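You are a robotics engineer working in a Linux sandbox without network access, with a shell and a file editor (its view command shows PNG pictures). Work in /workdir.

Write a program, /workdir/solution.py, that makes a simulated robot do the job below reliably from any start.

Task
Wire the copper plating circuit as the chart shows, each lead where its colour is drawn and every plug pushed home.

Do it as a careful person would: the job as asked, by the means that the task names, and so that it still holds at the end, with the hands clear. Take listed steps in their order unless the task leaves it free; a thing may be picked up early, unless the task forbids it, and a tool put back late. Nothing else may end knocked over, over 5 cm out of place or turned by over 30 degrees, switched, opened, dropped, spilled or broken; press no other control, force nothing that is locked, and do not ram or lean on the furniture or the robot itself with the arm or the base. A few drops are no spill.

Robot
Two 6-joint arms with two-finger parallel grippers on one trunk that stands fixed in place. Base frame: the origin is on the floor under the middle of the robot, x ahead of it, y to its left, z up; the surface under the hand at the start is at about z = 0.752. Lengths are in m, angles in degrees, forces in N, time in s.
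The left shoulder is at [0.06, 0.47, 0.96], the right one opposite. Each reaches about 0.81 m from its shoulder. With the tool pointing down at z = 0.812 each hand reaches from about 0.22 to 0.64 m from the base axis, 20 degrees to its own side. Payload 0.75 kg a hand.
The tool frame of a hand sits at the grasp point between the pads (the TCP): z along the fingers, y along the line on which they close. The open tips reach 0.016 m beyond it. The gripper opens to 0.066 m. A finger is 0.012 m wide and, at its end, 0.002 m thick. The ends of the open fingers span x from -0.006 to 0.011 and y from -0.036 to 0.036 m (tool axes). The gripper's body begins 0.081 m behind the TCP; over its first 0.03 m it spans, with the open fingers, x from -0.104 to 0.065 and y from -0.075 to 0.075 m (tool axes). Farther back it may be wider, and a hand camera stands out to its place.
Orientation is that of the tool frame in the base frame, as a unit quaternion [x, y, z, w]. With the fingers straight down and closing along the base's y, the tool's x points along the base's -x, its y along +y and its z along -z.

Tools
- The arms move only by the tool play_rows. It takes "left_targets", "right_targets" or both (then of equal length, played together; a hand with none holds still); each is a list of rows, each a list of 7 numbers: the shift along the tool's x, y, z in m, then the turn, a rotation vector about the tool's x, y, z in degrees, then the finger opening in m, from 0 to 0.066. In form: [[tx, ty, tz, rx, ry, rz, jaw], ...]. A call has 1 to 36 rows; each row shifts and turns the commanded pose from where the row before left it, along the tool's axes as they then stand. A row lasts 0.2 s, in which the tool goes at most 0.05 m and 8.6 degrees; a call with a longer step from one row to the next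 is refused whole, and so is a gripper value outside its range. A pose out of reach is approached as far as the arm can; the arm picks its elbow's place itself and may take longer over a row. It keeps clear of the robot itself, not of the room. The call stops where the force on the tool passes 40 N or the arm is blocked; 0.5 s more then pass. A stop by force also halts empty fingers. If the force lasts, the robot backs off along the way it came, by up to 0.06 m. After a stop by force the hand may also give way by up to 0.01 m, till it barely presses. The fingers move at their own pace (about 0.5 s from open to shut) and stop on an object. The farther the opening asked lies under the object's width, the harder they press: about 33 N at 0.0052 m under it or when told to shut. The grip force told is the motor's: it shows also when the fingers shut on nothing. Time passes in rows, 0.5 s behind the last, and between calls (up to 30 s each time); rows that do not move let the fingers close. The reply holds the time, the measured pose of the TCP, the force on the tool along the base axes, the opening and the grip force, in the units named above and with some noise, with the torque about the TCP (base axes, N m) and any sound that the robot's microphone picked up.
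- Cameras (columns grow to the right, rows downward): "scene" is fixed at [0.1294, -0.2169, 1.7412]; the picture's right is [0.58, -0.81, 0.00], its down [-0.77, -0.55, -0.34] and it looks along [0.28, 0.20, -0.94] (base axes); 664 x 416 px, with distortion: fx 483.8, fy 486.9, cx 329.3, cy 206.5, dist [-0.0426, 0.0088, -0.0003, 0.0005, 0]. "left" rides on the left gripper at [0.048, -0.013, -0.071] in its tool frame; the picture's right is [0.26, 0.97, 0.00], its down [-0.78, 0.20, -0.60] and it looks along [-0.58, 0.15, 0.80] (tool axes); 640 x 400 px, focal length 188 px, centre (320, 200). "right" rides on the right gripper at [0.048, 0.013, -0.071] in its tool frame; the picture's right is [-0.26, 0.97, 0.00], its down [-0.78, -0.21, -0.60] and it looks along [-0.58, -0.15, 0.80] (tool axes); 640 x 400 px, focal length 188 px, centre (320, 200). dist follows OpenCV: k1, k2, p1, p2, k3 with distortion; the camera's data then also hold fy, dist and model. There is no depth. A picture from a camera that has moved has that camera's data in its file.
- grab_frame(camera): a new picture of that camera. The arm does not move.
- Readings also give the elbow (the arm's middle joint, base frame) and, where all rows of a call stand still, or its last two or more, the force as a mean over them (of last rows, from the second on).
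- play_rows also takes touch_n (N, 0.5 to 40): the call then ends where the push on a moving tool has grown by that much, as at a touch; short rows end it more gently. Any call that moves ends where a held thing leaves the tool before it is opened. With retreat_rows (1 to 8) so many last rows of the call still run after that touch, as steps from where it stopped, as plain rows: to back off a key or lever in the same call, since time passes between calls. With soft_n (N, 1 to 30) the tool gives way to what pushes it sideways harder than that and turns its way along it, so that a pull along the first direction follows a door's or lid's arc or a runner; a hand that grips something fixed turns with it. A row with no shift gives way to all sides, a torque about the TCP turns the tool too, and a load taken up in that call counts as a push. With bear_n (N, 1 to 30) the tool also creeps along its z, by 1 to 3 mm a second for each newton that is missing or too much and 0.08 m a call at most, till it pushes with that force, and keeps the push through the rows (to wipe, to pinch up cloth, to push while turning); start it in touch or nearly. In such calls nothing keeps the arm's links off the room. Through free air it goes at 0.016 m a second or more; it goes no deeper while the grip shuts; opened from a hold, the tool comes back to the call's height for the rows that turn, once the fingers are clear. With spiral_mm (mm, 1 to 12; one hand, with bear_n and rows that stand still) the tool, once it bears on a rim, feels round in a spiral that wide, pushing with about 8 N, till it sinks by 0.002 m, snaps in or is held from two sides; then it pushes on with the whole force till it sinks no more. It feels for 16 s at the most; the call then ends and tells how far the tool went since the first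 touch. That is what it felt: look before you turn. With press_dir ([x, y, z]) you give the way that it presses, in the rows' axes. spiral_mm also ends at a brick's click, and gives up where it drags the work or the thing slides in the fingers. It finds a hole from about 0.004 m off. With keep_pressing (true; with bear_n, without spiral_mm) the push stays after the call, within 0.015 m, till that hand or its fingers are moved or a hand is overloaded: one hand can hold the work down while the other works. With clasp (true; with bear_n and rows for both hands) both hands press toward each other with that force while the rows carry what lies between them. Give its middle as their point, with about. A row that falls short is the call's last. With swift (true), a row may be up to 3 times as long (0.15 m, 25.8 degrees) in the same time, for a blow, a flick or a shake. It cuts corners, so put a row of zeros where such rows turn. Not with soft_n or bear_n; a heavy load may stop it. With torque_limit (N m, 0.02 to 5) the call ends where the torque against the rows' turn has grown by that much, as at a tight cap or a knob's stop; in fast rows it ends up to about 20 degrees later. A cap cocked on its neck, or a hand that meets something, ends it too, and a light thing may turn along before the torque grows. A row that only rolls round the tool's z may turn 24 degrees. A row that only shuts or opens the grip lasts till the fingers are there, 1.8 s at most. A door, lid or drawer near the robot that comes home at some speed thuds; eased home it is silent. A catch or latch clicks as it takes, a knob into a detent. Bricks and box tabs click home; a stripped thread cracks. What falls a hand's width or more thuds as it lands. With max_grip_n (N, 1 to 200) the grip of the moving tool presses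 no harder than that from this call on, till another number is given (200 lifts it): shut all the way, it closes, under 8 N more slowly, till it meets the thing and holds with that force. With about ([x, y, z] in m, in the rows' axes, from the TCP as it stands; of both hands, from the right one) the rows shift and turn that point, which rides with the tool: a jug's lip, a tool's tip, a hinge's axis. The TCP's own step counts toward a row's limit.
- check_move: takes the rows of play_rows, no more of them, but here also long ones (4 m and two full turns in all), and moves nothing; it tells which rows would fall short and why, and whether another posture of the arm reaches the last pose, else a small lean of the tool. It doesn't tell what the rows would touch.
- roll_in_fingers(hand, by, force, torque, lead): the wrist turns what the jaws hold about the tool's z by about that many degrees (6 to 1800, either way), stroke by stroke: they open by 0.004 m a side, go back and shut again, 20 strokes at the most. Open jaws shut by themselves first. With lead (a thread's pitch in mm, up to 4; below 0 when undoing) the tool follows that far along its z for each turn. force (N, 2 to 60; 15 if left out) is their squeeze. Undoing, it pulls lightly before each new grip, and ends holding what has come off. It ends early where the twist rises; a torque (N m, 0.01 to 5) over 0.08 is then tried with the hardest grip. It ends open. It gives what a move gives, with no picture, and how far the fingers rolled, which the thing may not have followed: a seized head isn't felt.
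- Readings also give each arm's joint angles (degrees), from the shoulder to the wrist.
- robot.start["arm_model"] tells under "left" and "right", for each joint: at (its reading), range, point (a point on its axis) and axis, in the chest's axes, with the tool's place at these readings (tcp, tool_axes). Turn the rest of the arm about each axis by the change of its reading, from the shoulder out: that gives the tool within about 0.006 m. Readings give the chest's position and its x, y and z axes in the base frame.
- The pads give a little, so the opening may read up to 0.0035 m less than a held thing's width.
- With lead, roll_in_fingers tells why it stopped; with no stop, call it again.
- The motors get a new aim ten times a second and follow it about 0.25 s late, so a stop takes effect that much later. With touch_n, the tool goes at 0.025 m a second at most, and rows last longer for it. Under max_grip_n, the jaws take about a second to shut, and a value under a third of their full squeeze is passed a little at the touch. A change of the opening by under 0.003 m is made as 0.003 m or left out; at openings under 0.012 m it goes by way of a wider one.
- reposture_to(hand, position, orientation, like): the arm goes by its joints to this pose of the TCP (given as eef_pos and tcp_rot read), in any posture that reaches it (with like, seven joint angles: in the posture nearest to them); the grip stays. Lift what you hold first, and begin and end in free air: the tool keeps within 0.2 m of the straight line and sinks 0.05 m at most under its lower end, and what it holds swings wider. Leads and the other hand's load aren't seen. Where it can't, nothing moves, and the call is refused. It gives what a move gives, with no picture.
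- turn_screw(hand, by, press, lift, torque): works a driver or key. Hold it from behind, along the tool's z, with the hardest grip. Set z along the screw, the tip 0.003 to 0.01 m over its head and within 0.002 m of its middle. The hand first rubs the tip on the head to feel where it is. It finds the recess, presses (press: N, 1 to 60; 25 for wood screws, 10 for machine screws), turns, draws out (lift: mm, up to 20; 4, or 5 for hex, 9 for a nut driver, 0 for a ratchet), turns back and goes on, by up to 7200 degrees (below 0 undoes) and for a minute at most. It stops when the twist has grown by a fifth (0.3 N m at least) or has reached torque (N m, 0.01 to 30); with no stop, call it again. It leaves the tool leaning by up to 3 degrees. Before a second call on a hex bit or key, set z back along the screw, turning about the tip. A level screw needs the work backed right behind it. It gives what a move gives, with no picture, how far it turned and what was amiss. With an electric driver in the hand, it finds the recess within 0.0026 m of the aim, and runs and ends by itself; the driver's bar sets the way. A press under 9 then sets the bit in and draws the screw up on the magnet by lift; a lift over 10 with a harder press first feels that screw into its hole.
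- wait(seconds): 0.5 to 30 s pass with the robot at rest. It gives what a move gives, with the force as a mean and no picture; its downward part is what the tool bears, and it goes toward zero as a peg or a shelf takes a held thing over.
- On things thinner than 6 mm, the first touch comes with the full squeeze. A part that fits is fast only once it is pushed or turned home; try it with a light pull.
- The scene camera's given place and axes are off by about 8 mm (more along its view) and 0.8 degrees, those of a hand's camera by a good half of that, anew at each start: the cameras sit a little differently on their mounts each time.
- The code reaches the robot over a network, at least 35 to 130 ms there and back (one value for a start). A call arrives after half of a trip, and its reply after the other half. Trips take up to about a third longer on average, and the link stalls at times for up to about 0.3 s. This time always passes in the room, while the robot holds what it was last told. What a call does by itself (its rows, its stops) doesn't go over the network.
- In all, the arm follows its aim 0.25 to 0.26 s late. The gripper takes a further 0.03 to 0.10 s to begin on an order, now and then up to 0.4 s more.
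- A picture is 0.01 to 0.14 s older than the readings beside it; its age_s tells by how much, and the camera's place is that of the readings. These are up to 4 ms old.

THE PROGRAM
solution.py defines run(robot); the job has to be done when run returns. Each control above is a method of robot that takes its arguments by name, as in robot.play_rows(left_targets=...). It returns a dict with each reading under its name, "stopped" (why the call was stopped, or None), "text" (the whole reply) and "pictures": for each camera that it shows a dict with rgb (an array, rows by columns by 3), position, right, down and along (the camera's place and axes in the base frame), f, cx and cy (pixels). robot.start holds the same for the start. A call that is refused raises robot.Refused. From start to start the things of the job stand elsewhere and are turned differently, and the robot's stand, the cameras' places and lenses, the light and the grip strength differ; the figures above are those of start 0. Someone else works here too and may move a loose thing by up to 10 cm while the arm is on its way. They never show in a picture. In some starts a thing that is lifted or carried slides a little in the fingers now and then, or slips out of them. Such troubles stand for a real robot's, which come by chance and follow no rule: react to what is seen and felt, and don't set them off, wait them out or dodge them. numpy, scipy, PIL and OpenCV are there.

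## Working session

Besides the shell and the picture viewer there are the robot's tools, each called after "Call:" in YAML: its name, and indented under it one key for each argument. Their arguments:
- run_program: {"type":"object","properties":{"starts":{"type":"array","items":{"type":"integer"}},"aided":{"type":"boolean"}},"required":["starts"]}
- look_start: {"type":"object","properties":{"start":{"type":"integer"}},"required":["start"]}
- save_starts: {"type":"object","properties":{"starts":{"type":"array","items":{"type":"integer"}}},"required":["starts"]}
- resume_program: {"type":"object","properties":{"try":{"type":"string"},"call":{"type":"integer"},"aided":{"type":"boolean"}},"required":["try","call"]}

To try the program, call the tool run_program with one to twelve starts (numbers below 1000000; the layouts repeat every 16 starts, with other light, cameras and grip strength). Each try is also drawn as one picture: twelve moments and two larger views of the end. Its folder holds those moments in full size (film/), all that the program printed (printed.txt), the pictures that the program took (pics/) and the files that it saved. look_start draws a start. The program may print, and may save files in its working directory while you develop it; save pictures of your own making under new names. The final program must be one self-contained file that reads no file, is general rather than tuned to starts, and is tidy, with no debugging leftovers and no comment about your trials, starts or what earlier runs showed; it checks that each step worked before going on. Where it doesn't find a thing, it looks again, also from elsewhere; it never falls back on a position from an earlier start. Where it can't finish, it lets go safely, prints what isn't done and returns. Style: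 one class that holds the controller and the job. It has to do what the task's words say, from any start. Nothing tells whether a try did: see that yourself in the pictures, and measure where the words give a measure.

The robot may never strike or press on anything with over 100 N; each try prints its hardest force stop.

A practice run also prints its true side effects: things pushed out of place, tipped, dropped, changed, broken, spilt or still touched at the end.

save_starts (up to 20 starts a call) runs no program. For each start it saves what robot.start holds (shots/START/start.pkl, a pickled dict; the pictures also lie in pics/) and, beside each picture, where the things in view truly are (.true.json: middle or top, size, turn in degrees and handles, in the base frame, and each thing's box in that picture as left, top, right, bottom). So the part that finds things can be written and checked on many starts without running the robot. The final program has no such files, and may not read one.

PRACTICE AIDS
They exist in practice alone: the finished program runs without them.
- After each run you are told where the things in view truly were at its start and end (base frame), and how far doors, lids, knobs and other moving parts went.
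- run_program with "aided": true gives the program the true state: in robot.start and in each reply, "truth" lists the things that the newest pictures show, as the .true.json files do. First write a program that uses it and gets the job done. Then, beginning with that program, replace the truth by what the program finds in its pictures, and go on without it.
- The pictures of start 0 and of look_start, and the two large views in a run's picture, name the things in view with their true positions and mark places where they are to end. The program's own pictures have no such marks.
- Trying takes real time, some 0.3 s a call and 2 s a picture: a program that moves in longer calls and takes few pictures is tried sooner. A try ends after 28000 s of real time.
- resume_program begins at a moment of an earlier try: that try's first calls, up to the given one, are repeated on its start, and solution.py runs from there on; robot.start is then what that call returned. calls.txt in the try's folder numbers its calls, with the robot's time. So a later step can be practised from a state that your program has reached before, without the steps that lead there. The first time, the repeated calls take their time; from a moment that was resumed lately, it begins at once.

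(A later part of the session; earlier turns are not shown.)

```bash
cd /workdir; sed -n 900,1136p solution.py; cat dev/head_full.py; cat dev/sm.sh
```

```text
        arm.jaw = width
        self.play(arm, [arm.command] * 4)

    def travel(self, arm, goal, height=TRAVEL_HEIGHT):
        """Swings the arm by its joints to a pose, climbing steeply to a safe height in between."""
        start, first, last = self.tool(arm), self.joints(arm), self.joints_for(arm, goal)
        count = int(np.abs(last - first).max() / 5) + 2
        tools = []
        for share in np.arange(1, count) / count:
            q = first + (last - first) * share
            here = self.tool_at(arm, q)[:3, 3]
            floor = min(height, *(end[2, 3] + 2 * norm(here[:2] - end[:2, 3]) for end in (start, goal)))
            while self.tool_at(arm, q)[2, 3] < floor:
                q[1] -= 0.3
            tools.append(self.tool_at(arm, q))
        self.move(arm, *tools, goal, rest=1)

    def park(self, arm):
        goal = pose(pointing(0, 0), [-0.1, 0.36 * SIDE[arm.hand], 0.28])
        if norm(self.tool(arm)[:3, 3] - goal[:3, 3]) > 0.02:
            self.travel(arm, goal)

    def take_turn(self, arm):
        for other in self.arms:
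            if other is not arm:
                self.park(other)

    # ---- planning

    def comfort(self, arm, tool, jaw, push=0, but=None):
        """How well a pose, the way down to it and a push from there suit an arm: below zero if they do not."""
        margin = min(joint_margin(self.joints_for(arm, shifted(tool, z * UP))) for z in (0, 0.06)) - 2 - 5 * push
        if margin < 0:
            return margin
        points = hand_points(arm.hand, jaw)
        room = clearance(apply(tool, points), self.standing - {but}) - 4 * MM
        trunk = (apply(forward(arm.hand, self.joints_for(arm, tool)), points)[:, ::2] - TRUNK).max(1).min()
        low, *others = sorted(np.minimum([margin / 12, room / (8 * MM), (trunk - 0.008 - 0.01 * push) / 0.025], 1))
        return low if low < 0 else low + 0.15 * sum(others)

    def plan_pick(self, arm, plug):
        """The cost of the best lean with which the arm can take a lying plug, and that lean; or None."""
        return next((pick for pick in LEANS if self.comfort(arm, grasp(plug.frame, *pick[1]), PICK_JAW) >= 0), None)

    def plan_socket(self, arm, grip, name, near=None):
        """The best heading of the hand for a plug in a socket, within 15 degrees of `near` if given; or None."""
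        scores = {yaw: self.comfort(arm, upright_frame(SOCKETS[name], yaw) @ inv(grip), RELEASE_JAW, 1, name)
                  for yaw in range(-70, 71, 5) if near is None or abs(yaw - near) <= 15}
        fitting = [yaw for yaw in scores if scores[yaw] >= 0]
        return max(fitting, key=lambda yaw: scores[yaw] - abs(yaw) / 200, default=None)

    def reaches(self, arm, name, angle=BEST_ANGLE + 3):
        return self.plan_socket(arm, grip_frame(angle), name) is not None

    @staticmethod
    def distance(arm, name):
        return norm(apply(arm.board, SOCKETS[name]) - shoulder(arm.hand))

    def plan_rest(self, arm, near):
        """A bare spot on the table near a place, from which the held plug can be taken with the best grip."""
        side, taken, landing = SIDE[arm.hand], arm.held.lead.seen, arm.held.lead.landing
        spots = np.mgrid[-0.16:0.041:0.02, 0.21:0.371:0.02, -20:51:10].reshape(3, -1).T * [1, side, side]
        frames = [plug_frame(np.array([x, y, RADIUS]), turn('z', yaw) @ [-1, 0, 0]) for x, y, yaw in spots]
        cost = (norm(spots[:, :2] - near[:2], axis=1) + 1.2 * MM * np.abs(spots[:, 2] - 10 * side)
                + 2 * clutter(arm.survey, plug_mask(arm.survey, taken), frames, (-55, 20), 24))
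        if landing is not None:
            cost += 4 * np.maximum(0.06 - np.abs(spots[:, 1] - landing[1]), 0)
        for height, frame in ((height, frames[i]) for height in (0, 0.03) for i in np.argsort(cost)):
            if (self.comfort(arm, grasp(frame, BEST_ANGLE), CLOSE_JAW) > 0.6
                    and self.comfort(arm, shifted(frame, height * UP) @ inv(arm.held.frame), PICK_JAW) >= 0):
                return shifted(frame, height * UP)
        raise RuntimeError('there is no place to lay the plug down')

    @staticmethod
    def plan_landing(arm):
        """A bare place beside the board for the plug at the other end of the held lead."""
        side = SIDE[arm.hand]
        spots = np.mgrid[-0.11:0.011:0.01, 0.22:0.341:0.01, :1].reshape(3, -1).T * [1, side, 0]
        covered = clutter(arm.survey, lead_mask(arm.survey, arm.held.lead.colour),
                          [plug_frame(spot, np.array([-1.0, 0, 0])) for spot in spots], (-60, 30), 32)
        return spots[(norm(spots - [-0.07, 0.25 * side, 0], axis=1) + 1.5 * covered).argmin()]

    def easy_pose(self, arm, place):
        """The steepest tool pose at a place high up that leaves the joints some room."""
        side = SIDE[arm.hand]
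        tools = [pose(pointing(-yaw * side, pitch), place) for pitch in range(30, 81, 5) for yaw in (10, 25, 40)]
        return max(tools, key=lambda tool: min(joint_margin(self.joints_for(arm, tool)), 15))

    # ---- finding and picking up

    def look_out(self, arm, x, y, z, pitch):
        self.take_turn(arm)
        arm.jaw, tool = WIDE, pose(pointing(0, pitch), [x, y * SIDE[arm.hand], z])
        while self.joints_for(arm, tool)[2] < JOINT_LOW[2] + 15:
            tool = shifted(tool, [-0.01, 0.01 * SIDE[arm.hand], 0])
        self.travel(arm, tool)
        view = self.look(arm)
        if y > 0.2:
            arm.survey = view
        return view

    def find_plug(self, lead, names):
        """Finds the handiest loose plug of a lead; gives an arm that can take it to one of these sockets, or None.

        The lead counts as astray unless its other plug is seen to lie well clear of the board.
        """
        last = lead.seen.place if lead.seen and lead.landing is None else lead.landing
        arms = sorted(self.arms, key=lambda arm: 0 if last is None else -SIDE[arm.hand] * last[1])
        takers = [arm for arm in arms if any(self.reaches(arm, name) for name in names)]
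        for arm, lookout in [(arm, lookout) for arm in arms for lookout in LOOKOUTS]:
            view, choices = self.look_out(arm, *lookout), []
            plugs = [plug for plug in find_plugs(view, lead.colour)
                     if all(norm(plug.place - SOCKETS[name]) > 0.03 for name in self.standing)]
            for plug in plugs:
                misses = sum(norm(plug.place - place) < 0.02 for place in lead.misses)
                crowd = clutter(view, plug_mask(view, plug), [plug.frame], (-30, 0), 16)[0]
                cost = 400 * crowd + 40 * misses + 200 * abs(plug.place[1])
                choices += [(cost + pick[0] + 100 * (taker is not arm), taker, plug)
                            for taker in takers if misses < 2 and (pick := self.plan_pick(taker, plug))]
            if choices:
                _, taker, lead.seen = min(choices, key=lambda choice: choice[0])
                lead.landing = None
                lead.astray |= all(plug is lead.seen or abs(plug.place[1]) < 0.225 for plug in plugs)
                return taker
        return None

    def sight(self, arm, colour, frame):
        """The lying plug that is at this frame or has moved a little along its cord, or None."""
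        view = self.look(arm)
        plugs = [fit_lying(view, colour, frame[:3, 3], frame[:3, 0]), *find_plugs(view, colour)]
        moves = [norm(apply(inv(frame), plug.place) * [0.5, 1, 1]) for plug in plugs]
        scores = [(plug.likeness + plug.quality - 20 * move, plug) for plug, move in zip(plugs, moves)
                  if plug.sure and move < 0.018 and plug.axis @ frame[:3, 0] > 0.7]
        return max(scores, key=lambda score: score[0])[1] if scores else None

    def pick_up(self, arm, lead):
        plug, arm.jaw = lead.seen, PICK_JAW
        self.take_turn(arm)
        for height in (0.07, 0.025):
            _, lean = self.plan_pick(arm, plug) or (None, None)
            if lean is None:
                raise RuntimeError('there is no room to take the plug')
            self.travel(arm, shifted(grasp(plug.frame, *lean), height * UP), 0.12)
            plug = self.sight(arm, lead.colour, plug.frame)
            if plug is None:
                raise RuntimeError('the plug is not where it was')
        arm.jaw, tool = CLOSE_JAW, grasp(plug.frame, *lean)
        self.move(arm, shifted(tool, 14 * MM * UP), speed=0.05, rest=2)
        self.settle(arm, shifted(tool, 14 * MM * UP), 2 * MM)
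        self.move(arm, shifted(tool, 6 * MM * UP), speed=0.05, rest=1)
        self.move(arm, tool, speed=0.05, rest=1)
        self.take(arm, lead, plug.frame, *lean)

    def take(self, arm, lead, frame, *lean):
        """Grips and lifts the plug that lies between the fingers, following it first if its cord has shifted it."""
        plug = self.sight(arm, lead.colour, frame)
        if plug and norm(plug.place - frame[:3, 3]) > 4 * MM:
            frame = plug.frame
            if self.comfort(arm, grasp(frame, *lean), CLOSE_JAW) > -0.3:
                self.move(arm, grasp(frame, *lean), speed=0.05, rest=1)
        self.grip(arm, lead, frame)
        self.move(arm, shifted(self.tool(arm), 0.06 * UP), rest=1)
        self.measure_grip(arm)

    def holds(self, arm):
        return abs(self.width(arm) - HELD_WIDTH) < MM

    def grip(self, arm, lead, frame):
        """Shuts the fingers on a plug, which they centre and line up."""
        frame = inv(self.tool(arm)) @ frame
        self.set_jaw(arm, 0)
        if not self.holds(arm):
            raise RuntimeError('the fingers did not get the plug')
        frame = plug_frame(frame[:3, 3] * [1, 0, 1], unit(frame[:3, 0] * [1, 0, 1]), SIDEWAYS)
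        arm.held = SimpleNamespace(lead=lead, frame=frame, views=[], scene=None, socket=None)

    def measure_grip(self, arm):
        """Looks where the plug sits in the fingers; tells whether it has slid.

        A turn between the pads hardly changes the outline, so once the grip is known it needs stronger evidence.
        """
        if not self.holds(arm):
            raise RuntimeError('the plug has slipped out')
        held, colour, scene = arm.held, arm.held.lead.colour, self.look(arm)
        view = SimpleNamespace(**{**vars(scene), 'camera': arm.mount, 'free': np.ones_like(scene.free)})
        mask_fingers(view, arm.mount, self.width(arm), margin=0)
        held.views.append(view)
        kept = fit_held(held.views, colour, held.frame)
        fresh = max((fit_held([view], colour, frame) for frame in slid_frames(view, colour, held.frame)),
                    key=lambda plug: plug.quality)
        shift = norm(project(view, arm.mount, fresh.place) - project(view, arm.mount, kept.place))
        doubt = 0.06 + 0.004 * abs(grip_angle(fresh.frame) - grip_angle(kept.frame)) if held.scene else 0.04
        slid = shift > 1.6 and fresh.quality > kept.quality + doubt
        plug, held.views = (fresh, [view]) if slid else (kept, held.views)
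        held.frame, held.scene = plug_frame(plug.place, plug.axis, SIDEWAYS), scene
        near = [lead.colour for lead in self.leads if lead is held.lead or self.standing & set(lead.sockets)]
        held.snagged = cord_at_pin(scene, scene.camera @ inv(arm.mount) @ held.frame, near, self.standing)
        if plug.quality < 0.25:
            raise RuntimeError('the plug is not to be seen in the fingers')
        return slid

    def lower(self, arm, frame):
        """Brings the held plug down onto the table."""
        tool = frame @ inv(arm.held.frame)
        self.travel(arm, shifted(tool, 0.05 * UP), 0.07 if self.tool(arm)[2, 3] < 0.1 else TRAVEL_HEIGHT)
        for height in (8 * MM, 0):
            self.move(arm, shifted(tool, height * UP), speed=0.06, rest=1)
        if self.load(arm) > 10:
            self.relax(arm)

    def mend_grip(self, arm, near):
        """Lays the plug down near a place, leans the hand with the fingers just clear of it, and takes it again.

        Gives a place for another try, farther the way that the cord has pushed or pulled the plug.
        """
        frame = self.plan_rest(arm, near)
        self.lower(arm, frame)
        lead, arm.held = arm.held.lead, None
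        self.set_jaw(arm, LOOSE_JAW)
        self.move(arm, grasp(frame, BEST_ANGLE), rest=1)
        self.take(arm, lead, frame, BEST_ANGLE)
        return frame[:3, 3] - 5 * frame[:3, 0] * grip_shift(arm.held.frame)

    def suit_grip(self, arm, names):
        """Mends the grip till it suits the first of these sockets, else another one; gives that socket."""
        near = arm.held.lead.seen.place
        for mends in range(4):
            if mends:
                near = self.mend_grip(arm, near)
            frame = arm.held.frame
            grips = [frame] if mends else [frame, pivoted(frame, 3)]
            for name in names if mends else names[:1]:
                if (grip_angle(frame) < MOST_ANGLE + 2 * mends and is_firm(frame, min(1 + mends, 2) * MM)
                        and all(self.plan_socket(arm, grip, name) is not None for grip in grips)):
                    return name
        raise RuntimeError('no grip on the plug suits its socket')

import sys
sys.path.insert(0, '/workdir/dev')
from dbg import *
def run(robot):
    harness(robot)
# short story of a run
grep "CHECKP\|lead: \| arm: \|\* landing\|\* lean.*[24])\|\* held\|pecked\|\* slid \|\* standing\|snap\|stopped\|heard\|Error\|reach" /workdir/runs/$1/log.txt | python3 -c "
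import sys,re
out=''
for l in sys.stdin:
    l=l.rstrip()
    if 'CHECKP' in l: out+='\n'+l[11:]+':'
    elif '* held' in l: m=re.search(r'ang ([\d.-]+).*q ([\d.]+) (SLID)?',l);out+=' h%.0f/%s%s'%(float(m[1]),m[2][1:],('!SLID' if m[3] else '')+('!CORD' if 'CORD' in l else ''))
    elif 'pecked' in l or '* slid ' in l: out+=(' p%.0f' if 'pecked' in l else ' S%.0f')%float(re.findall(r'-?\d+\.\d*',l)[2])
    elif '* standing' in l: m=re.search(r' q ([\d.]+).*gap (.*)',l);out+=' s%s/%s'%(m[2],m[1][1:])
    elif 'snap' in l: out+=' SNAP(%s %.0fN)'%(l.split()[0],float(re.search(r'F \[.*?, .*?, (.*?)\]',l)[1]))
    elif l.startswith('#'): out+=' {'+l.split()[0]+' '+re.sub(r'.* w [\d.]+ [\d.-]+','',l).strip()[:150]+'}'
    else: out+=' <'+l[:90]+'>'
print(out)"
```

```bash
cd /workdir; grep -n "note(" dev/src/e_job.py | cut -c1-200; cat dev/dbg.py | head -120; ls runs | tail -60 | tr '\n' ' '
```

```text
102:        self.note('board', arm.hand, quality, scores)
290:                self.note('seen', plug, misses, '%.2f' % crowd)
305:        self.note('hover', *plugs)
318:            self.note('lean', lean)
347:        self.note('aside', frame[1, 3:])
353:        self.note('expected', arm.held)
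374:        self.note('', setattr(held, 'quality', plug.quality))
377:        self.note('held', held, 'SLID' if slid else '', '%.2f %.2f' % (kept.quality, fresh.quality), 'CORD' * held.snagged)
422:        self.note('landing', spot)
447:            self.note('standing', plug)
514:        self.note('press', self.tip(arm) - min(SOCKETS.values(), key=lambda p: norm(p - self.tip(arm))), np.degrees(untwist(self.tool(arm) @ inv(line))[3:]))
543:        self.note('sighted', False, self.tip(arm) + hole - tip - socket)
555:                    self.note('slide', self.tip(arm) - SOCKETS[name])
566:        self.note('peck', aim - min(SOCKETS.values(), key=lambda p: norm(p - aim)), self.tip(arm) - aim)
574:        self.note('pecked', self.tip(arm) - min(SOCKETS.values(), key=lambda p: norm(p - aim)))
638:        self.note('standing', name in self.home, plug)
758:                self.note('inspect', name, plug)
import sys,pickle,time,glob; sys.path.insert(0,'/workdir/dev')
from job import *
np.set_printoptions(precision=1,suppress=True,linewidth=200)
def mm(v): return np.round(np.asarray(v)*1000,1)
class Tap:
    def __init__(s,robot): s.r=robot;s.start=robot.start;s.Refused=robot.Refused;s.n=0;s.pic=None
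    def __getattr__(s,name):
        def call(**kw):
            s.n+=1;o=getattr(s.r,name)(**kw)
            if name=='grab_frame': s.pic=o['pictures'][kw['camera']];s.truth=o.get('truth')
            return o
        return call
class Debug(Wiring):
    verbose=True;limit=900
    def __init__(s,robot):
        super().__init__(Tap(robot));s.views=[];s.hist=[]
    def note(s,*w):
        out=[]
        for x in w:
            if isinstance(x,SimpleNamespace) and hasattr(x,'place'): x=show(x)+(' gap %.1f%s'%(x.gap*1e3,'P'*bool(x.proud)) if hasattr(x,'gap') else '')
            elif isinstance(x,SimpleNamespace):
                a=x.frame[:3,0];x='%s %s ang %.1f lean %.1f q %.2f'%(x.lead.colour,mm(x.frame[:3,3]),np.degrees(np.arctan2(a[0],a[2])),np.degrees(a[1]),getattr(x,'quality',0))
            elif isinstance(x,np.ndarray) and not(w[0]=='press' and x is w[-1]): x=mm(x)
            out.append(x)
        if not w[0]: return
        if w[0] in('press','peck'):
            h=s.hist[-1];r=h['r'];out+=['lag',h['q']-h['qc'],'F',r[h['hand']+'_ft_force'],r[h['hand']+'_gripper_width']]
        print('  *',*out)
    def attempt(s,step,*a):
        def go(x):
            try: step(x)
            except (ValueError,IndexError): import traceback;print('Error',traceback.format_exc());raise
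        return super().attempt(go,*a)
    def bear_down(s,*a,**k):
        v,s.verbose=s.verbose,False
        try: return super().bear_down(*a,**k)
        finally: s.verbose=v
    def next_step(s,colour):
        if s.robot.n>s.limit: raise KeyError('limit')
        s.checkpoint(colour.colour);return super().next_step(colour)
    def checkpoint(s,name):
        print('CHECKPOINT',name,s.robot.n)
        pickle.dump({k:v for k,v in vars(s).items() if k not in('robot','views','hist','reading','errors','failures') and not callable(v)},open('state_%d.pkl'%s.robot.n,'wb'))
    def play(s,arm,commands,**kw):
        err=None
        try: super().play(arm,commands,**kw)
        except RuntimeError as e: err=e
        ok=err is None;h=arm.hand;r=s.reading
        s.hist.append(dict(n=s.robot.n,hand=h,command=arm.command,q=s.joints(arm),qc=inverse(h,arm.command),tool=s.tool(arm),r={k:v for k,v in r.items() if k not in('pictures','truth')}))
        extra=[l for l in r['text'].split('\n') if not l.startswith(('left_','right_','chest','clock')) and 'joints allow' not in l]
        if s.verbose or extra or not ok: print('#%d'%s.robot.n,h,len(commands),'t',r['clock'],'at',mm(s.tool(arm)[:3,3]),'lag',np.round(s.joints(arm)-inverse(h,arm.command),1),'F',r[h+'_ft_force'],'w',r[h+'_gripper_width'],r[h+'_finger_force'],kw or '',r['stopped'] or '',extra or '')
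        if err: raise err
    def move(s,arm,*tools,**kw):
        ok=super().move(arm,*tools,**kw)
        if s.verbose>1: print('     miss',mm(s.tool(arm)[:3,3]-tools[-1][:3,3]),np.degrees(untwist(s.tool(arm)@inv(tools[-1]))[3:]),'q',np.round(s.joints(arm)))
        return ok
    def look(s,arm,*a,**k):
        v=super().look(arm,*a,**k);f=v.fit
        print('#%d'%s.robot.n,'look',len(s.views),arm.hand,v.anchored,f and 'q %.2f n %d s %.1f %s %s'%(f.quality,0,f.surprise,mm(f.twist[:3]),np.degrees(f.twist[3:])))
        v.index=len(s.views);v.tool=v.camera@inv(arm.mount)
        if s.robot.truth:
            B=s.calibration(arm,np.zeros(6),arm.errors)[0][:3,3];B=np.array([.4185 if B[0]<.443 else .4685,round(B[1]/.05)*.05,.74])
            near=[t for t in s.robot.truth if 'plug' in t['name'] and norm(np.array(t['centre'])-B-v.tool[:3,3])<.09]
            print('       truth',' | '.join('%s %s yaw %d tilt %d'%(t['name'][:3],mm(np.array(t['centre'])-B),t['yaw']+90,t['tilt']) for t in near),'; tool pitch %.1f'%np.degrees(np.arccos(-v.tool[2,2])),
               ('held centre %s'%mm(apply(v.tool@arm.held.frame,[-.0115,0,0])) if arm.held else ''))
        s.views.append(dict(pic=s.robot.pic,truth=s.robot.truth,hand=arm.hand,camera=v.camera,mount=arm.mount,width=s.width(arm),call=s.robot.n,anchored=v.anchored,held=arm.held and dict(colour=arm.held.lead.colour,frame=arm.held.frame),standing=set(s.standing),model=s.tool(arm)))
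        return v
    def save(s): pickle.dump(s.views,open('views.pkl','wb'));pickle.dump(s.hist,open('hist.pkl','wb'))
def restore(d):
    v=make_view(d['pic']);v.camera=d['camera'];v.tool=d['camera']@inv(d['mount']);mask_fingers(v,d['mount'],d['width']);v.light=table_colour(v);v.anchored=d['anchored'];return v
def show(p):
    if not hasattr(p,'quality'): return str(p)
    return '%s %s yaw %.1f pitch %.1f q %.2f sh %.2f like %.2f'%(p.colour,mm(p.place),np.degrees(np.arctan2(-p.axis[1],-p.axis[0])),np.degrees(np.arcsin(p.axis[2])),p.quality,p.shown,getattr(p,'likeness',0))

def harness(robot,resume=None,go=None):
    import traceback,builtins
    out=sys.stdout;sys.stdout=open('log.txt','w');c=Debug(robot);t=time.time()
    try:
        if resume:
            vars(c).update(pickle.load(open(glob.glob('/workdir/runs/%s/state_%d.pkl'%resume)[0],'rb')));c.robot.n=resume[1];[vars(l).setdefault('landing',None) for l in c.leads];c.start=lambda:True
        (go or Debug.wire)(c)
    except Exception as e: print(traceback.format_exc());out.write('CRASH '+repr(e)[:150])
    finally:
        vars(c).pop('start',None);c.save();sys.stdout.close();sys.stdout=out
        L=open('log.txt').read().split('\n')
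        print(' home %d, calls %d, clock %.0f, real %.0f'%(len(c.home),c.robot.n,c.reading['clock'],time.time()-t),[l[:70] for l in L if ' lead: ' in l or ' arm: ' in l][:5])
def midway(c,run,call):
    """puts the controller into the state of holding a plug at a look of an earlier try"""
    d=[d for d in pickle.load(open('/workdir/runs/%s/views.pkl'%run,'rb')) if d['call']==call][0]
    H=[h for h in pickle.load(open('/workdir/runs/%s/hist.pkl'%run,'rb')) if h['n']<call]
    for a in c.arms: a.command=[h for h in H if h['hand']==a.hand][-1]['command']
    arm=[a for a in c.arms if a.hand==d['hand']][0];c.standing=set(d['standing']);c.home&=c.standing;c.robot.n=call;arm.jaw=0
    arm.held=SimpleNamespace(lead=[l for l in c.leads if l.colour==d['held']['colour']][0],frame=d['held']['frame'],views=[],socket=None)
    return arm
044_start188 045_start193 046_start193 047_start188 048_start193 049_start193 050_start188 051_start193 052_start200 052_start201 052_start202 052_start203 052_start204 052_start205 052_start206 052_start207 052_start208 052_start209 052_start210 052_start211 053_start168 053_start190 053_start194 053_start200 053_start202 053_start209 054_start209 055_start202 056_start202 057_start209 058_start202 059_start209 060_start202 061_start202 062_start209 063_start202 064_start212 064_start213 064_start214 064_start215 064_start216 064_start217 064_start218 064_start219 064_start220 064_start221 064_start222 064_start223 065_start224 065_start225 065_start226 065_start227 065_start228 065_start229 065_start230 065_start231 065_start232 065_start233 065_start234 065_start235 
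```

```bash
cd /workdir; for r in runs/064_start*; do echo "== $r"; sh dev/sm.sh $(basename $r) | cut -c1-330; done
```

```text
== runs/064_start212

red 6: h53/.68 <  * landing [-70. 240.   0.]> h52/.60 h52/.63 h52/.63 p-5 SNAP(#41 17N) s0.6~0.5/.62
red 45: h77/.70 h56/.56 h39/.49!SLID h39/.51 h44/.53 p-2 h48/.44 p-2 h48/.44 p-2 h48/.44 p-2 h50/.44 p-3 h30/.48!SLID h30/.39 h34/.44!CORD h35/.48!CORD h36/.45!CORD h37/.42!CORD h37/.43!CORD h36/.43!CORD h38/.41!CORD h39/.39!CORD h39/.40!CORD h40/.41!CORD h40/.42!CORD p-5 s2.8~3.9/.10
red 192: s12.7/.07 s-1.8~1.0/.08 <red lead: the plug is no longer in supply +>
red 197: <  * lean (81, 12)> <  * lean (81, 12)> h80/.47 h52/.66 h53/.50 h53/.50 h54/.50 p-6 SNAP(#256 18N) s0.8~0.5/.64
yellow 260: h53/.69 <  * landing [ -70. -250.    0.]> h53/.55 h53/.58 h54/.55 p-8 SNAP(#298 13N) s1.0~0.5/.65
yellow 302: h55/.66 h55/.53 h55/.56 h54/.60 p-0 h57/.55 p-0 h57/.53 p-1 h57/.57 p-0 h55/.61 p-0 h56/.60 h55/.53 h55/.59 h54/.64 p-5 SNAP(#391 17N) s1.4~1.1/.65
black 395: h62/.74 h55/.74 <  * landing [ -70. -250.    0.]> h54/.69 h55/.73 h56/.73 p-5 SNAP(#437 13N) s0.8~0.3/.77
black 441: h51/.70 h50/.63 h48/.63 h48/.58 p-5 SNAP(#471 15N) s-1.1~0.8/.64
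blue 475: h53/.63 h54/.51 h53/.54 h53/.52 p-5 SNAP(#506 15N) s1.2~0.3/.50
blue 510: h65/.66 h64/.40!CORD h65/.42 h65/.44 p-5 SNAP(#541 15N) s0.6~0.5/.62
== runs/064_start213

red 6: h57/.59 h56/.59 h58/.60 h58/.60 p-5 SNAP(#37 18N) s1.3~1.1/.62
red 41: h82/.62 h52/.61 h50/.58 h50/.58 h50/.54 p-7 SNAP(#81 10N) s0.8~0.7/.62
yellow 85: h54/.65 <  * landing [ -70. -250.    0.]> h55/.55!CORD h55/.52 h55/.56 p-5 SNAP(#126 23N) s0.3~-0.3/.62
yellow 130: h57/.59 h57/.49 h57/.52 h57/.54 p-0 h57/.47 p-5 SNAP(#170 16N) s0.2~0.6/.54
black 174: h58/.69 h59/.66 h59/.66 h58/.70 p-8 SNAP(#207 14N) s0.9~1.2/.81
black 211: h66/.67 h53/.68 h54/.73 h54/.71 h54/.72 p1 h54/.59 p-9 SNAP(#264 17N) s1.3~1.0/.76
blue 268: h53/.49 h54/.48 h54/.48 h53/.47 p-9 SNAP(#303 14N) s1.4~0.0/.42
blue 307: h62/.61 h63/.37!CORD h63/.38 h62/.41 p-5 SNAP(#336 10N) s0.3~0.3/.47
== runs/064_start214

red 6: h65/.64 <  * landing [-60. 220.   0.]> h65/.51 h64/.53 h65/.57 p-5 s8.1/.66
red 41: s9.6/.63 s8.2/.66 h51/.52 h52/.49 h51/.52 h53/.52 p-9 SNAP(#67 12N) s0.6~0.2/.63
red 71: h82/.58 h52/.57 h51/.59 h50/.57 h50/.56 p-5 SNAP(#112 14N) s0.9~0.2/.61
yellow 116: h53/.67 <  * landing [ -70. -250.    0.]> h53/.63 h52/.59 h53/.59 p-5 SNAP(#149 16N) s0.9~0.4/.68
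yellow 153: h65/.68 h64/.53 h63/.50 h64/.51 p-7 SNAP(#181 15N) s0.3~0.8/.58
black 185: h66/.71 h54/.72 h54/.61 h54/.64 h54/.66 p-5 SNAP(#227 14N) s0.7~0.3/.79
black 231: h68/.59 h55/.65 h58/.61 h59/.61 h58/.65 p-5 SNAP(#276 16N) s0.0~0.3/.56
blue 280: h54/.54 h50/.43 h49/.42 h51/.45 p-9 SNAP(#314 15N) s1.5~0.2/.45
blue 318: h69/.60 h53/.60!SLID {#350 stopped in row 3 (left hand): the held thing left the tool; the commanded pose is now the measured one ['stopped in row 3 (left hand): the held thing } <blue lead: the left arm was stopped: stopped in row 3 (left hand): the held thing left the>
blue 355: h54/.54 h54/.46!CORD h54/.43!CORD h52/.44 p-8 SNAP(#399 28N) s1.8~1.1/.59
== runs/064_start215

red 6: h66/.55 h54/.60 h54/.55 h55/.56 h60/.58 p-5 s8.0/.77
red 47: s9.2/.69 s8.1/.72 h54/.48 h52/.55 h53/.58 h53/.59 p-5 SNAP(#73 17N) s0.7~0.0/.64
red 77: h54/.68 h54/.51 h56/.60 h58/.61 p0 h57/.48 p-6 SNAP(#123 15N) s0.7~0.6/.64
yellow 127: h54/.65 <  * landing [ -70. -250.    0.]> h55/.45 h61/.50 h62/.49 p-5 SNAP(#160 16N) s0.8~0.3/.67
yellow 164: h54/.64 h52/.43 h54/.49 h55/.51 p-5 SNAP(#191 16N) s0.9~0.3/.59
black 195: h54/.70 h53/.60 h54/.62 h53/.65 p-5 SNAP(#225 12N) s0.9~0.8/.75
black 229: h57/.67!SLID h59/.64 h58/.61 h58/.63 p-5 SNAP(#259 12N) s-1.4~0.4/.60
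blue 263: h62/.60 <  * landing [-70. 250.   0.]> h64/.50 h64/.54 h64/.52 p-5 s7.2/.60
blue 298: s8.7/.52 s7.8/.46 h50/.56 h49/.53 h49/.50 h49/.50 p-5 SNAP(#323 18N) s1.6~0.3/.47
blue 327: h85/.57 h55/.47 h56/.40 h59/.41!CORD h61/.45!CORD h62/.44 h63/.46!CORD h64/.46!CORD h63/.41 h64/.44!CORD h64/.48!CORD h62/.43 h62/.45!CORD h63/.47!CORD p-5 SNAP(#389 14N) s1.1~0.5/.56
== runs/064_start216

red 6: h54/.59 <  * landing [-70. 240.   0.]> h54/.52 h55/.60 h56/.56 p-5 SNAP(#42 14N) s0.7~0.3/.61
red 46: h48/.62 h48/.52 h47/.52 h47/.57 p0 h47/.46 p-5 SNAP(#89 12N) s0.6~0.1/.59
yellow 93: h54/.63 <  * landing [ -70. -250.    0.]> h54/.48 h55/.53 h55/.53 p-5 SNAP(#126 13N) s-0.1~0.3/.57
yellow 130: h54/.61 h55/.47 h55/.47 h54/.51 p-5 SNAP(#158 10N) s1.9~0.4/.51
black 162: h55/.64 <  * landing [ -70. -250.    0.]> h56/.68 h56/.64 h55/.64 p-5 s8.3/.77
black 199: s4.2/.56 s7.5/.52 h51/.56 h51/.54 h51/.56 h51/.55 p-5 SNAP(#228 14N) s0.4~0.3/.68
black 232: h65/.59 h65/.60 h65/.61 h65/.62 p0 h61/.57 p-5 SNAP(#275 10N) s-0.4~0.3/.70
blue 279: h55/.47 h55/.48 h56/.47 h56/.45 p1 h58/.37 p1 h58/.32 p0 h58/.31 p-5 SNAP(#348 13N) s1.5~0.3/.42
blue 352: h66/.57 h66/.32 h68/.37 h69/.38 p-6 SNAP(#385 14N) s0.5~0.4/.49
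== runs/064_start217

red 6: h53/.69 h42/.50!SLID h42/.54 h41/.52 p1 h41/.47 p-0 h53/.53!SLID p-5 SNAP(#64 14N) s0.9~0.5/.59
red 68: h72/.70 h54/.65 h53/.48 h52/.52 h51/.53 p-5 SNAP(#113 19N) s1.1~0.5/.64
yellow 117: h64/.65 <  * landing [ -90. -220.    0.]> h65/.42 h64/.40 h64/.42 p1 h64/.48 p1 h65/.44 p1 h63/.37 p-5 <yellow lead: the right arm was stopped: it met something>
yellow 210: s6.3/.70 s6.3/.70 SNAP(#230 20N) s0.9~-0.3/.62
yellow 234: h69/.62 h54/.67 h54/.47 h53/.48 h53/.44 p-5 SNAP(#279 9N) s0.3~0.4/.52
black 283: h52/.69 h52/.65 h53/.66 h52/.67 p-5 s6.9/.85
black 314: s5.2/.64 s7.3/.69 h53/.70 h52/.64 h52/.65 h53/.69 p-5 SNAP(#341 16N) s0.9~0.4/.74
black 345: h61/.72 h61/.68 h60/.69 h61/.69 p-5 SNAP(#386 15N) s0.2~0.4/.77
blue 390: h54/.57 h55/.53 h55/.53 h56/.53 p0 h57/.41 p-5 SNAP(#433 16N) s1.1~0.1/.47
blue 437: h65/.64 h65/.37!CORD h65/.42 h65/.45 p-6 SNAP(#468 16N) s0.6~0.4/.59
== runs/064_start218

red 6: h57/.63 <  * landing [-50. 240.   0.]> h57/.54 h56/.59 h56/.62 p-8 s8.3/.71
red 40: s9.0/.66 s7.7/.68 h55/.51 h55/.51 h55/.52 h55/.55 p1 h55/.50 p-4 SNAP(#76 13N) s0.4~0.0/.61
red 80: h82/.68 h62/.66!SLID h62/.59 h63/.63 h64/.62 p-5 s6.8/.70
red 121: s8.6/.64 s7.9/.68 SNAP(#141 17N) s1.5~0.3/.54
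yellow 145: h52/.64 <  * landing [-110. -220.    0.]> h51/.59 h52/.54 h54/.54 p-5 SNAP(#177 13N) s0.9~0.1/.65
yellow 181: h50/.50 h46/.47 h41/.49 h41/.45 p-8 SNAP(#211 21N) s2.7~0.5/.51
black 215: h55/.72 h55/.69 h56/.68 h55/.65 p-5 SNAP(#246 11N) s0.3~0.4/.77
black 250: h77/.67 h53/.70 h52/.60 h52/.61 h52/.59 p-4 SNAP(#294 13N) s-0.3~1.1/.59
blue 298: h53/.63 h54/.48 h53/.47 h53/.47 p-5 SNAP(#339 16N) s1.1~0.4/.49
blue 343: h69/.67 h64/.61!SLID h52/.59!SLID h53/.58 h53/.53 h53/.49 h52/.51 p-5 SNAP(#407 16N) s2.2~1.5/.54
== runs/064_start219

red 6: h53/.64 <  * landing [-70. 250.   0.]> h54/.59 h55/.61 h55/.62 p-5 SNAP(#45 15N) s0.9~0.1/.61
red 49: {#60 stopped in row 3 (left hand): the held thing left the tool; the commanded pose is now the measured one ['stopped in row 3 (left hand): the held thing } <red lead: the left arm was stopped: stopped in row 3 (left hand): the held thing left the >
red 65: h57/.58 h57/.52 h56/.55 h57/.56 p-0 h57/.55 p-5 s7.3/.74
red 112: s8.4/.63 s7.7/.66 SNAP(#124 16N) s1.7~0.7/.61
yellow 128: h58/.50 <  * landing [ -70. -310.    0.]> h58/.54 h57/.51 h57/.52 p-8 SNAP(#161 18N) s1.0~0.4/.66
yellow 165: h53/.57 h54/.57 h54/.57 h54/.57 p-5 SNAP(#193 15N) s0.8~0.1/.65
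black 197: h54/.63 h56/.64 h56/.64 h55/.66 p-5 SNAP(#234 17N) s-0.5~0.1/.77
black 238: h72/.64 h54/.64 h55/.62 h55/.60 h54/.63 p-6 SNAP(#290 17N) s-1.1~0.0/.57
blue 294: h58/.54 h58/.42 h58/.46 h58/.46 p-5 s7.3/.55
blue 324: s7.9/.57 s7.6/.49 h53/.44 h53/.45 h52/.43 h52/.41 p-5 SNAP(#349 13N) s1.6~0.0/.43
blue 353: h66/.61 h52/.50 h53/.42!CORD h52/.48 h52/.50 p-5 SNAP(#403 16N) s1.0~0.2/.51
== runs/064_start220

red 6: h54/.65 <  * landing [-70. 240.   0.]> h54/.53 h55/.51 h55/.52 p-5 s7.1/.69
red 42: s8.4/.63 s7.4/.66 h50/.48 h48/.50 h48/.54 h48/.52 p-8 SNAP(#72 17N) s0.8~0.0/.52
red 76: h72/.67 h55/.55 h55/.56 h55/.56 h54/.57 p-4 SNAP(#123 15N) s0.4~0.1/.63
yellow 127: h54/.56 <  * landing [ -70. -250.    0.]> h57/.43 h58/.47 h57/.48 p-7 SNAP(#164 21N) s0.7~0.5/.65
yellow 168: h67/.59 h54/.58 h58/.46 h60/.50 h62/.53 p-5 SNAP(#204 8N) s0.9~0.4/.59
black 208: h68/.59 h57/.59 <  * landing [ -80. -260.    0.]> h60/.61 h61/.58!CORD h61/.60 p-5 SNAP(#257 16N) s-0.2~0.0/.78
black 261: h54/.63 h55/.59 h54/.59 h55/.57 p-5 SNAP(#296 19N) s-1.7~-0.3/.66
blue 300: h53/.58 h55/.54 h54/.54 h54/.54 p-5 s8.1/.57
blue 334: s9.8/.46 s7.9/.47 h53/.48 h54/.53 h55/.49 h57/.49 p-1 h57/.39 p-4 SNAP(#376 13N) s1.6~-0.1/.41
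blue 380: h62/.64 h63/.44!CORD h62/.40 h62/.41 p0 h62/.44 p-5 SNAP(#427 18N) s0.8~0.5/.61
== runs/064_start221

red 6: h70/.59 h54/.58 <  * landing [-70. 250.   0.]> h54/.46 h56/.47 h56/.46 p-5 s8.5/.64
red 49: s9.3/.66 s8.9/.70 h52/.47 h52/.60 h52/.59 h52/.57 p-5 SNAP(#74 14N) s0.7~0.2/.60
red 78: h70/.54 h54/.54 h55/.47 h55/.48 h54/.50 p-6 SNAP(#127 20N) s0.8~0.4/.61
yellow 131: h58/.66 <  * landing [ -70. -320.    0.]> h58/.63 h58/.61 h58/.61 p-5 SNAP(#163 13N) s1.1~0.6/.67
yellow 167: h54/.59 h53/.57 h53/.60 h54/.64 p-6 SNAP(#194 14N) s1.6~0.4/.60
black 198: h56/.65 h55/.60 h55/.59 h57/.60 p-5 SNAP(#234 16N) s0.8~1.2/.80
black 238: h71/.62 h56/.65 h58/.58 h59/.59 h58/.61 p-6 SNAP(#281 18N) s0.1~0.6/.66
blue 285: h53/.53 h57/.44!CORD h56/.45 h56/.44!CORD h57/.34!CORD h57/.35 h57/.38!CORD h58/.40 h57/.44 h57/.45 p-9 s7.8/.51
blue 331: s7.6/.47 s8.2/.53 h52/.43 h53/.39 h52/.42 h49/.39 p-5 SNAP(#357 12N) s2.2~0.3/.44
blue 361: h67/.57 h54/.53!SLID h57/.47!CORD h58/.47 h58/.48!CORD h58/.42 h58/.45!CORD h58/.44!CORD h58/.44!CORD h59/.47!CORD h58/.48!CORD h59/.40 h58/.42!CORD h58/.44 p-5 SNAP(#425 16N) s1.4~0.9/.49
== runs/064_start222

red 6: h54/.69 <  * landing [-70. 240.   0.]> h55/.57 h55/.55 h55/.57 p-4 s10.3/.72
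red 40: s10.7/.69 s10.6/.66 h53/.47 h55/.51 h56/.52 h56/.53 p-5 SNAP(#77 30N) s1.1~0.0/.59
red 81: h65/.70 h66/.49 <red lead: the grip on the plug does not suit supply +>
red 107: h61/.72 h53/.68 h54/.57 h54/.59 h56/.59 p-6 SNAP(#161 16N) s0.9~0.8/.66
yellow 165: h55/.51 <  * landing [ -60. -300.    0.]> h55/.60 h56/.54 h54/.53 p0 h55/.46 p-5 SNAP(#213 15N) s0.5~0.4/.67
yellow 217: h54/.60 h54/.61 h56/.63 h58/.62 p-6 SNAP(#253 26N) s1.5~0.5/.62
black 257: h56/.62 h57/.60 h58/.58 h59/.61 p0 h59/.60 p-0 h58/.60 p0 h58/.64 p0 h60/.61 p0 h59/.65 h59/.57 h60/.57 h60/.61 p-6 s6.6/.79
black 386: s6.7/.71 s6.5/.75 SNAP(#396 12N) s-1.1/.68
black 400: h74/.56 h55/.58 h58/.53 h58/.59 h58/.54 p0 h59/.49 p-0 h58/.58 p-0 h61/.49 p-5 s5.5/.59
black 502: s5.1/.58 s5.3/.59 SNAP(#520 12N) s-1.3/.64
blue 524: h57/.57 h57/.52 h59/.49 h59/.51 p1 h59/.45 p0 h60/.43 p-6 s6.7/.61
blue 590: s7.2/.45 s7.7/.46 h53/.44 h54/.46 h55/.42 h56/.41 p-5 SNAP(#624 12N) s1.6~0.2/.37
blue 628: h77/.59 h53/.61 h53/.50 h52/.54 h53/.51 p-5 SNAP(#668 9N) s1.8~1.2/.61
== runs/064_start223

red 6: h62/.57 h52/.62 <  * landing [-40. 230.   0.]> h58/.54 h58/.59 h58/.60 p-6 SNAP(#52 17N) s1.2~0.7/.63
red 56: h81/.65 h51/.59 h53/.53 h54/.55 h54/.56 p-5 SNAP(#96 14N) s1.1~0.6/.65
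yellow 100: h54/.62 <  * landing [ -70. -250.    0.]> h55/.41 h54/.42 h54/.44 p-6 SNAP(#132 11N) s0.6~0.0/.63
yellow 136: h54/.43 h50/.54 h50/.58 h49/.59 p-5 SNAP(#165 10N) s1.0~0.4/.67
black 169: h55/.68 h56/.66 h56/.68 h56/.68 p-5 SNAP(#210 22N) s-0.1~0.4/.81
black 214: h61/.67 h62/.54 h65/.58 h66/.61 p-5 SNAP(#248 19N) s-0.6~-0.1/.79
blue 252: h53/.51 <  * landing [-70. 250.   0.]> h56/.42 h60/.48 <blue lead: the grip on the plug does not suit load out>
blue 282: h52/.36 h50/.48 h54/.44 h54/.43 p0 h54/.41 p-10 SNAP(#329 12N) s0.3~0.2/.43
blue 333: h68/.58 h52/.53 h54/.47 h54/.43 h53/.41 p-0 h52/.43 p-0 h53/.41 p-9 SNAP(#419 16N) s1.1~0.6/.57
```

```bash
cd /workdir; cat > solution.py <<'E'
def run(robot):
    s = robot.start
    print({k: v for k, v in s.items() if k.startswith('right_') or k == 'clock'})
    r = robot.grab_frame(camera='right')
    print([(t['name'], t['centre'], t.get('tilt')) for t in r.get('truth', []) if 'black banana' in t['name']])
E
sed -n 275,325p runs/065_start226/calls.txt | tr '\n' ';'
```

```text
275 372.5 s grab_frame;276 374.8 s play_rows;277 376.0 s play_rows;278 376.8 s play_rows;279 377.6 s play_rows;280 378.3 s play_rows;281 379.1 s play_rows;282 380.0 s play_rows;283 380.8 s play_rows;284 381.5 s play_rows;285 382.3 s play_rows;286 383.1 s play_rows;287 383.8 s play_rows;288 384.7 s play_rows;289 385.6 s play_rows;290 386.4 s play_rows;291 387.2 s play_rows;292 388.0 s play_rows;293 388.0 s grab_frame;294 390.2 s play_rows;295 391.3 s play_rows;296 392.1 s play_rows;297 392.9 s play_rows;298 393.6 s play_rows;299 394.6 s play_rows;300 395.4 s play_rows;301 396.2 s play_rows;302 397.0 s play_rows;303 397.7 s play_rows;304 397.8 s grab_frame;305 399.8 s play_rows;306 401.0 s play_rows;307 401.9 s play_rows;308 402.7 s play_rows;309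 403.5 s play_rows;310 404.3 s play_rows;311 405.0 s play_rows;312 405.8 s play_rows;313 406.6 s play_rows;314 407.5 s play_rows;315 409.1 s play_rows;316 410.5 s play_rows;317 410.5 s grab_frame;318 416.9 s play_rows;319 422.1 s play_rows;320 422.2 s grab_frame;321 423.9 s play_rows;322 424.0 s grab_frame;323 429.8 s play_rows;324 432.4 s play_rows;325 432.5 s grab_frame;
```

Call:
resume_program:
  try: "065_start226"
  call: 234
  aided: true

```text
start 226: the program ran to its end; ended at 296 s after 1 calls; force stops 0; side effects: pl black plug a is still touched; picture: runs/066_start226/film.png
truly, at the start (base frame, m): red test lead middle [0.591, 0.305, 0.743]; red banana plug middle [0.452, 0.263, 0.747], turned -64.0 degrees; red banana plug middle [0.471, 0.223, 0.747], turned -65.0 degrees; yellow test lead middle [0.613, -0.201, 0.742]; yellow banana plug middle [0.466, -0.211, 0.747], turned -68.0 degrees; yellow banana plug middle [0.482, -0.252, 0.747], turned -68.0 degrees; blue test lead middle [0.495, 0.3, 0.743]; blue banana plug middle [0.365, 0.33, 0.747], turned -115.0 degrees; blue banana plug middle [0.346, 0.29, 0.747], turned -115.0 degrees; black test lead middle [0.541, -0.289, 0.743]; black banana plug middle [0.397, -0.274, 0.747], turned -87.0 degrees; black banana plug middle [0.399, -0.318, 0.747], turned -87.0 degrees; centrifuge rotor middle [0.385, -0.475, 0.761], turned -90.0 degrees
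truly, at the end (base frame, m): red test lead middle [0.593, 0.005, 0.814]; red banana plug middle [0.515, 0.052, 0.836], turned -154.0 degrees; red banana plug middle [0.515, -0.052, 0.81], turned -114.0 degrees; yellow test lead middle [0.488, -0.163, 0.799]; yellow banana plug middle [0.515, -0.11, 0.81], turned -89.0 degrees; yellow banana plug middle [0.376, -0.11, 0.8], turned -43.0 degrees; blue test lead middle [0.493, 0.258, 0.743]; blue banana plug middle [0.375, 0.319, 0.747], turned -130.0 degrees; blue banana plug middle [0.347, 0.292, 0.747], turned -122.0 degrees; black test lead middle [0.448, -0.036, 0.798]; black banana plug middle [0.375, 0.11, 0.839], turned -52.0 degrees; black banana plug middle [0.429, -0.266, 0.748], turned 68.0 degrees; red bottle cap middle [0.565, 0.588, 0.76], turned -90.0 degrees; wiring chart middle [0.784, 0.054, 0.873], turned -101.0 degrees
{'clock': 296.4, 'right_eef_pos': [0.3877, 0.0952, 0.8515], 'right_tcp_rot': [-0.255, 0.864, 0.108, 0.421], 'right_ft_force': [4.1, 3.7, 7.6], 'right_wrist_torque': [0.22, -0.32, -0.07], 'right_gripper_width': 0.0122, 'right_finger_force': 33.2, 'right_joint angles': [68.3, 47.0, 0.0, 72.1, -63.1, 32.4, 82.4], 'right_elbow': [0.1561, -0.228, 1.1209]}
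[('black banana plug', [0.375, 0.11, 0.839], 3), ('black banana plug', [0.429, -0.266, 0.748], 85)]
```

Call:
resume_program:
  try: "065_start226"
  call: 314
  aided: true

```text
start 226: the program ran to its end; ended at 408 s after 1 calls; force stops 0; side effects: pl black plug b is still touched; picture: runs/067_start226/film.png
truly, at the start (base frame, m): red test lead middle [0.591, 0.305, 0.743]; red banana plug middle [0.452, 0.263, 0.747], turned -64.0 degrees; red banana plug middle [0.471, 0.223, 0.747], turned -65.0 degrees; yellow test lead middle [0.613, -0.201, 0.742]; yellow banana plug middle [0.466, -0.211, 0.747], turned -68.0 degrees; yellow banana plug middle [0.482, -0.252, 0.747], turned -68.0 degrees; blue test lead middle [0.495, 0.3, 0.743]; blue banana plug middle [0.365, 0.33, 0.747], turned -115.0 degrees; blue banana plug middle [0.346, 0.29, 0.747], turned -115.0 degrees; black test lead middle [0.541, -0.289, 0.743]; black banana plug middle [0.397, -0.274, 0.747], turned -87.0 degrees; black banana plug middle [0.399, -0.318, 0.747], turned -87.0 degrees; centrifuge rotor middle [0.385, -0.475, 0.761], turned -90.0 degrees
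truly, at the end (base frame, m): red test lead middle [0.593, 0.005, 0.814]; red banana plug middle [0.515, 0.052, 0.836], turned -154.0 degrees; red banana plug middle [0.515, -0.052, 0.81], turned -114.0 degrees; yellow test lead middle [0.486, -0.162, 0.797]; yellow banana plug middle [0.515, -0.11, 0.81], turned -89.0 degrees; yellow banana plug middle [0.376, -0.11, 0.8], turned -43.0 degrees; blue test lead middle [0.493, 0.258, 0.743]; blue banana plug middle [0.375, 0.319, 0.747], turned -130.0 degrees; blue banana plug middle [0.347, 0.292, 0.747], turned -122.0 degrees; black test lead middle [0.429, -0.026, 0.809]; black banana plug middle [0.383, -0.217, 0.747], turned 94.0 degrees; black banana plug middle [0.375, 0.109, 0.839], turned 79.0 degrees; red bottle cap middle [0.565, 0.588, 0.76], turned -90.0 degrees; wiring chart middle [0.784, 0.054, 0.873], turned -101.0 degrees
{'clock': 407.5, 'right_eef_pos': [0.3873, 0.0951, 0.8571], 'right_tcp_rot': [-0.236, 0.844, 0.132, 0.463], 'right_ft_force': [1.2, 0.6, -1.0], 'right_wrist_torque': [0.17, -0.12, 0.05], 'right_gripper_width': 0.0122, 'right_finger_force': 31.9, 'right_joint angles': [69.0, 46.2, 0.0, 76.2, -79.7, 31.4, 100.6], 'right_elbow': [0.1521, -0.229, 1.1249]}
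[('black banana plug', [0.383, -0.217, 0.747], 90), ('black banana plug', [0.375, 0.109, 0.839], 3)]
```

Call:
resume_program:
  try: "065_start226"
  call: 235
  aided: true

```text
start 226: the program ran to its end; ended at 297 s after 1 calls; force stops 0; side effects: pl black plug a is still touched; picture: runs/068_start226/film.png
truly, at the start (base frame, m): red test lead middle [0.591, 0.305, 0.743]; red banana plug middle [0.452, 0.263, 0.747], turned -64.0 degrees; red banana plug middle [0.471, 0.223, 0.747], turned -65.0 degrees; yellow test lead middle [0.613, -0.201, 0.742]; yellow banana plug middle [0.466, -0.211, 0.747], turned -68.0 degrees; yellow banana plug middle [0.482, -0.252, 0.747], turned -68.0 degrees; blue test lead middle [0.495, 0.3, 0.743]; blue banana plug middle [0.365, 0.33, 0.747], turned -115.0 degrees; blue banana plug middle [0.346, 0.29, 0.747], turned -115.0 degrees; black test lead middle [0.541, -0.289, 0.743]; black banana plug middle [0.397, -0.274, 0.747], turned -87.0 degrees; black banana plug middle [0.399, -0.318, 0.747], turned -87.0 degrees; centrifuge rotor middle [0.385, -0.475, 0.761], turned -90.0 degrees
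truly, at the end (base frame, m): red test lead middle [0.593, 0.005, 0.814]; red banana plug middle [0.515, 0.052, 0.836], turned -154.0 degrees; red banana plug middle [0.515, -0.052, 0.81], turned -114.0 degrees; yellow test lead middle [0.488, -0.163, 0.799]; yellow banana plug middle [0.515, -0.11, 0.81], turned -89.0 degrees; yellow banana plug middle [0.376, -0.11, 0.8], turned -43.0 degrees; blue test lead middle [0.493, 0.258, 0.743]; blue banana plug middle [0.375, 0.319, 0.747], turned -130.0 degrees; blue banana plug middle [0.347, 0.292, 0.747], turned -122.0 degrees; black test lead middle [0.448, -0.036, 0.798]; black banana plug middle [0.375, 0.11, 0.84], turned -52.0 degrees; black banana plug middle [0.429, -0.266, 0.748], turned 68.0 degrees; red bottle cap middle [0.565, 0.588, 0.76], turned -90.0 degrees; wiring chart middle [0.784, 0.054, 0.873], turned -101.0 degrees
{'clock': 297.3, 'right_eef_pos': [0.3872, 0.0958, 0.8516], 'right_tcp_rot': [-0.257, 0.864, 0.106, 0.419], 'right_ft_force': [-2.3, -3.9, -0.1], 'right_wrist_torque': [0.05, 0.05, 0.12], 'right_gripper_width': 0.0122, 'right_finger_force': 33.2, 'right_joint angles': [68.3, 47.0, 0.0, 71.7, -62.1, 32.6, 81.1], 'right_elbow': [0.1561, -0.228, 1.1209]}
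[('black banana plug', [0.375, 0.11, 0.84], 3), ('black banana plug', [0.429, -0.266, 0.748], 84)]
```

Call:
resume_program:
  try: "065_start226"
  call: 236
  aided: true

```text
start 226: the program ran to its end; ended at 299 s after 1 calls; force stops 0; side effects: none; picture: runs/069_start226/film.png
truly, at the start (base frame, m): red test lead middle [0.591, 0.305, 0.743]; red banana plug middle [0.452, 0.263, 0.747], turned -64.0 degrees; red banana plug middle [0.471, 0.223, 0.747], turned -65.0 degrees; yellow test lead middle [0.613, -0.201, 0.742]; yellow banana plug middle [0.466, -0.211, 0.747], turned -68.0 degrees; yellow banana plug middle [0.482, -0.252, 0.747], turned -68.0 degrees; blue test lead middle [0.495, 0.3, 0.743]; blue banana plug middle [0.365, 0.33, 0.747], turned -115.0 degrees; blue banana plug middle [0.346, 0.29, 0.747], turned -115.0 degrees; black test lead middle [0.541, -0.289, 0.743]; black banana plug middle [0.397, -0.274, 0.747], turned -87.0 degrees; black banana plug middle [0.399, -0.318, 0.747], turned -87.0 degrees; centrifuge rotor middle [0.385, -0.475, 0.761], turned -90.0 degrees
truly, at the end (base frame, m): red test lead middle [0.593, 0.005, 0.814]; red banana plug middle [0.515, 0.052, 0.836], turned -154.0 degrees; red banana plug middle [0.515, -0.052, 0.81], turned -114.0 degrees; yellow test lead middle [0.489, -0.164, 0.801]; yellow banana plug middle [0.515, -0.11, 0.81], turned -89.0 degrees; yellow banana plug middle [0.376, -0.11, 0.8], turned -43.0 degrees; blue test lead middle [0.493, 0.258, 0.743]; blue banana plug middle [0.375, 0.319, 0.747], turned -130.0 degrees; blue banana plug middle [0.347, 0.292, 0.747], turned -122.0 degrees; black test lead middle [0.476, -0.038, 0.789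]; black banana plug middle [0.403, 0.119, 0.823], turned -70.0 degrees; black banana plug middle [0.434, -0.267, 0.747], turned 155.0 degrees; red bottle cap middle [0.565, 0.588, 0.76], turned -90.0 degrees; wiring chart middle [0.784, 0.054, 0.873], turned -101.0 degrees
{'clock': 298.9, 'right_eef_pos': [0.3877, 0.0955, 0.8516], 'right_tcp_rot': [-0.256, 0.864, 0.106, 0.42], 'right_ft_force': [-1.2, -0.9, 0.1], 'right_mean force': [-0.94, -1.48, 0.1], 'right_wrist_torque': [-0.08, -0.04, -0.12], 'right_gripper_width': 0.0281, 'right_finger_force': 0.0, 'right_joint angles': [68.3, 47.0, 0.0, 71.7, -62.0, 32.6, 81.1], 'right_elbow': [0.1561, -0.228, 1.1209]}
[('black banana plug', [0.403, 0.119, 0.823], 90), ('black banana plug', [0.434, -0.267, 0.747], 86)]
```

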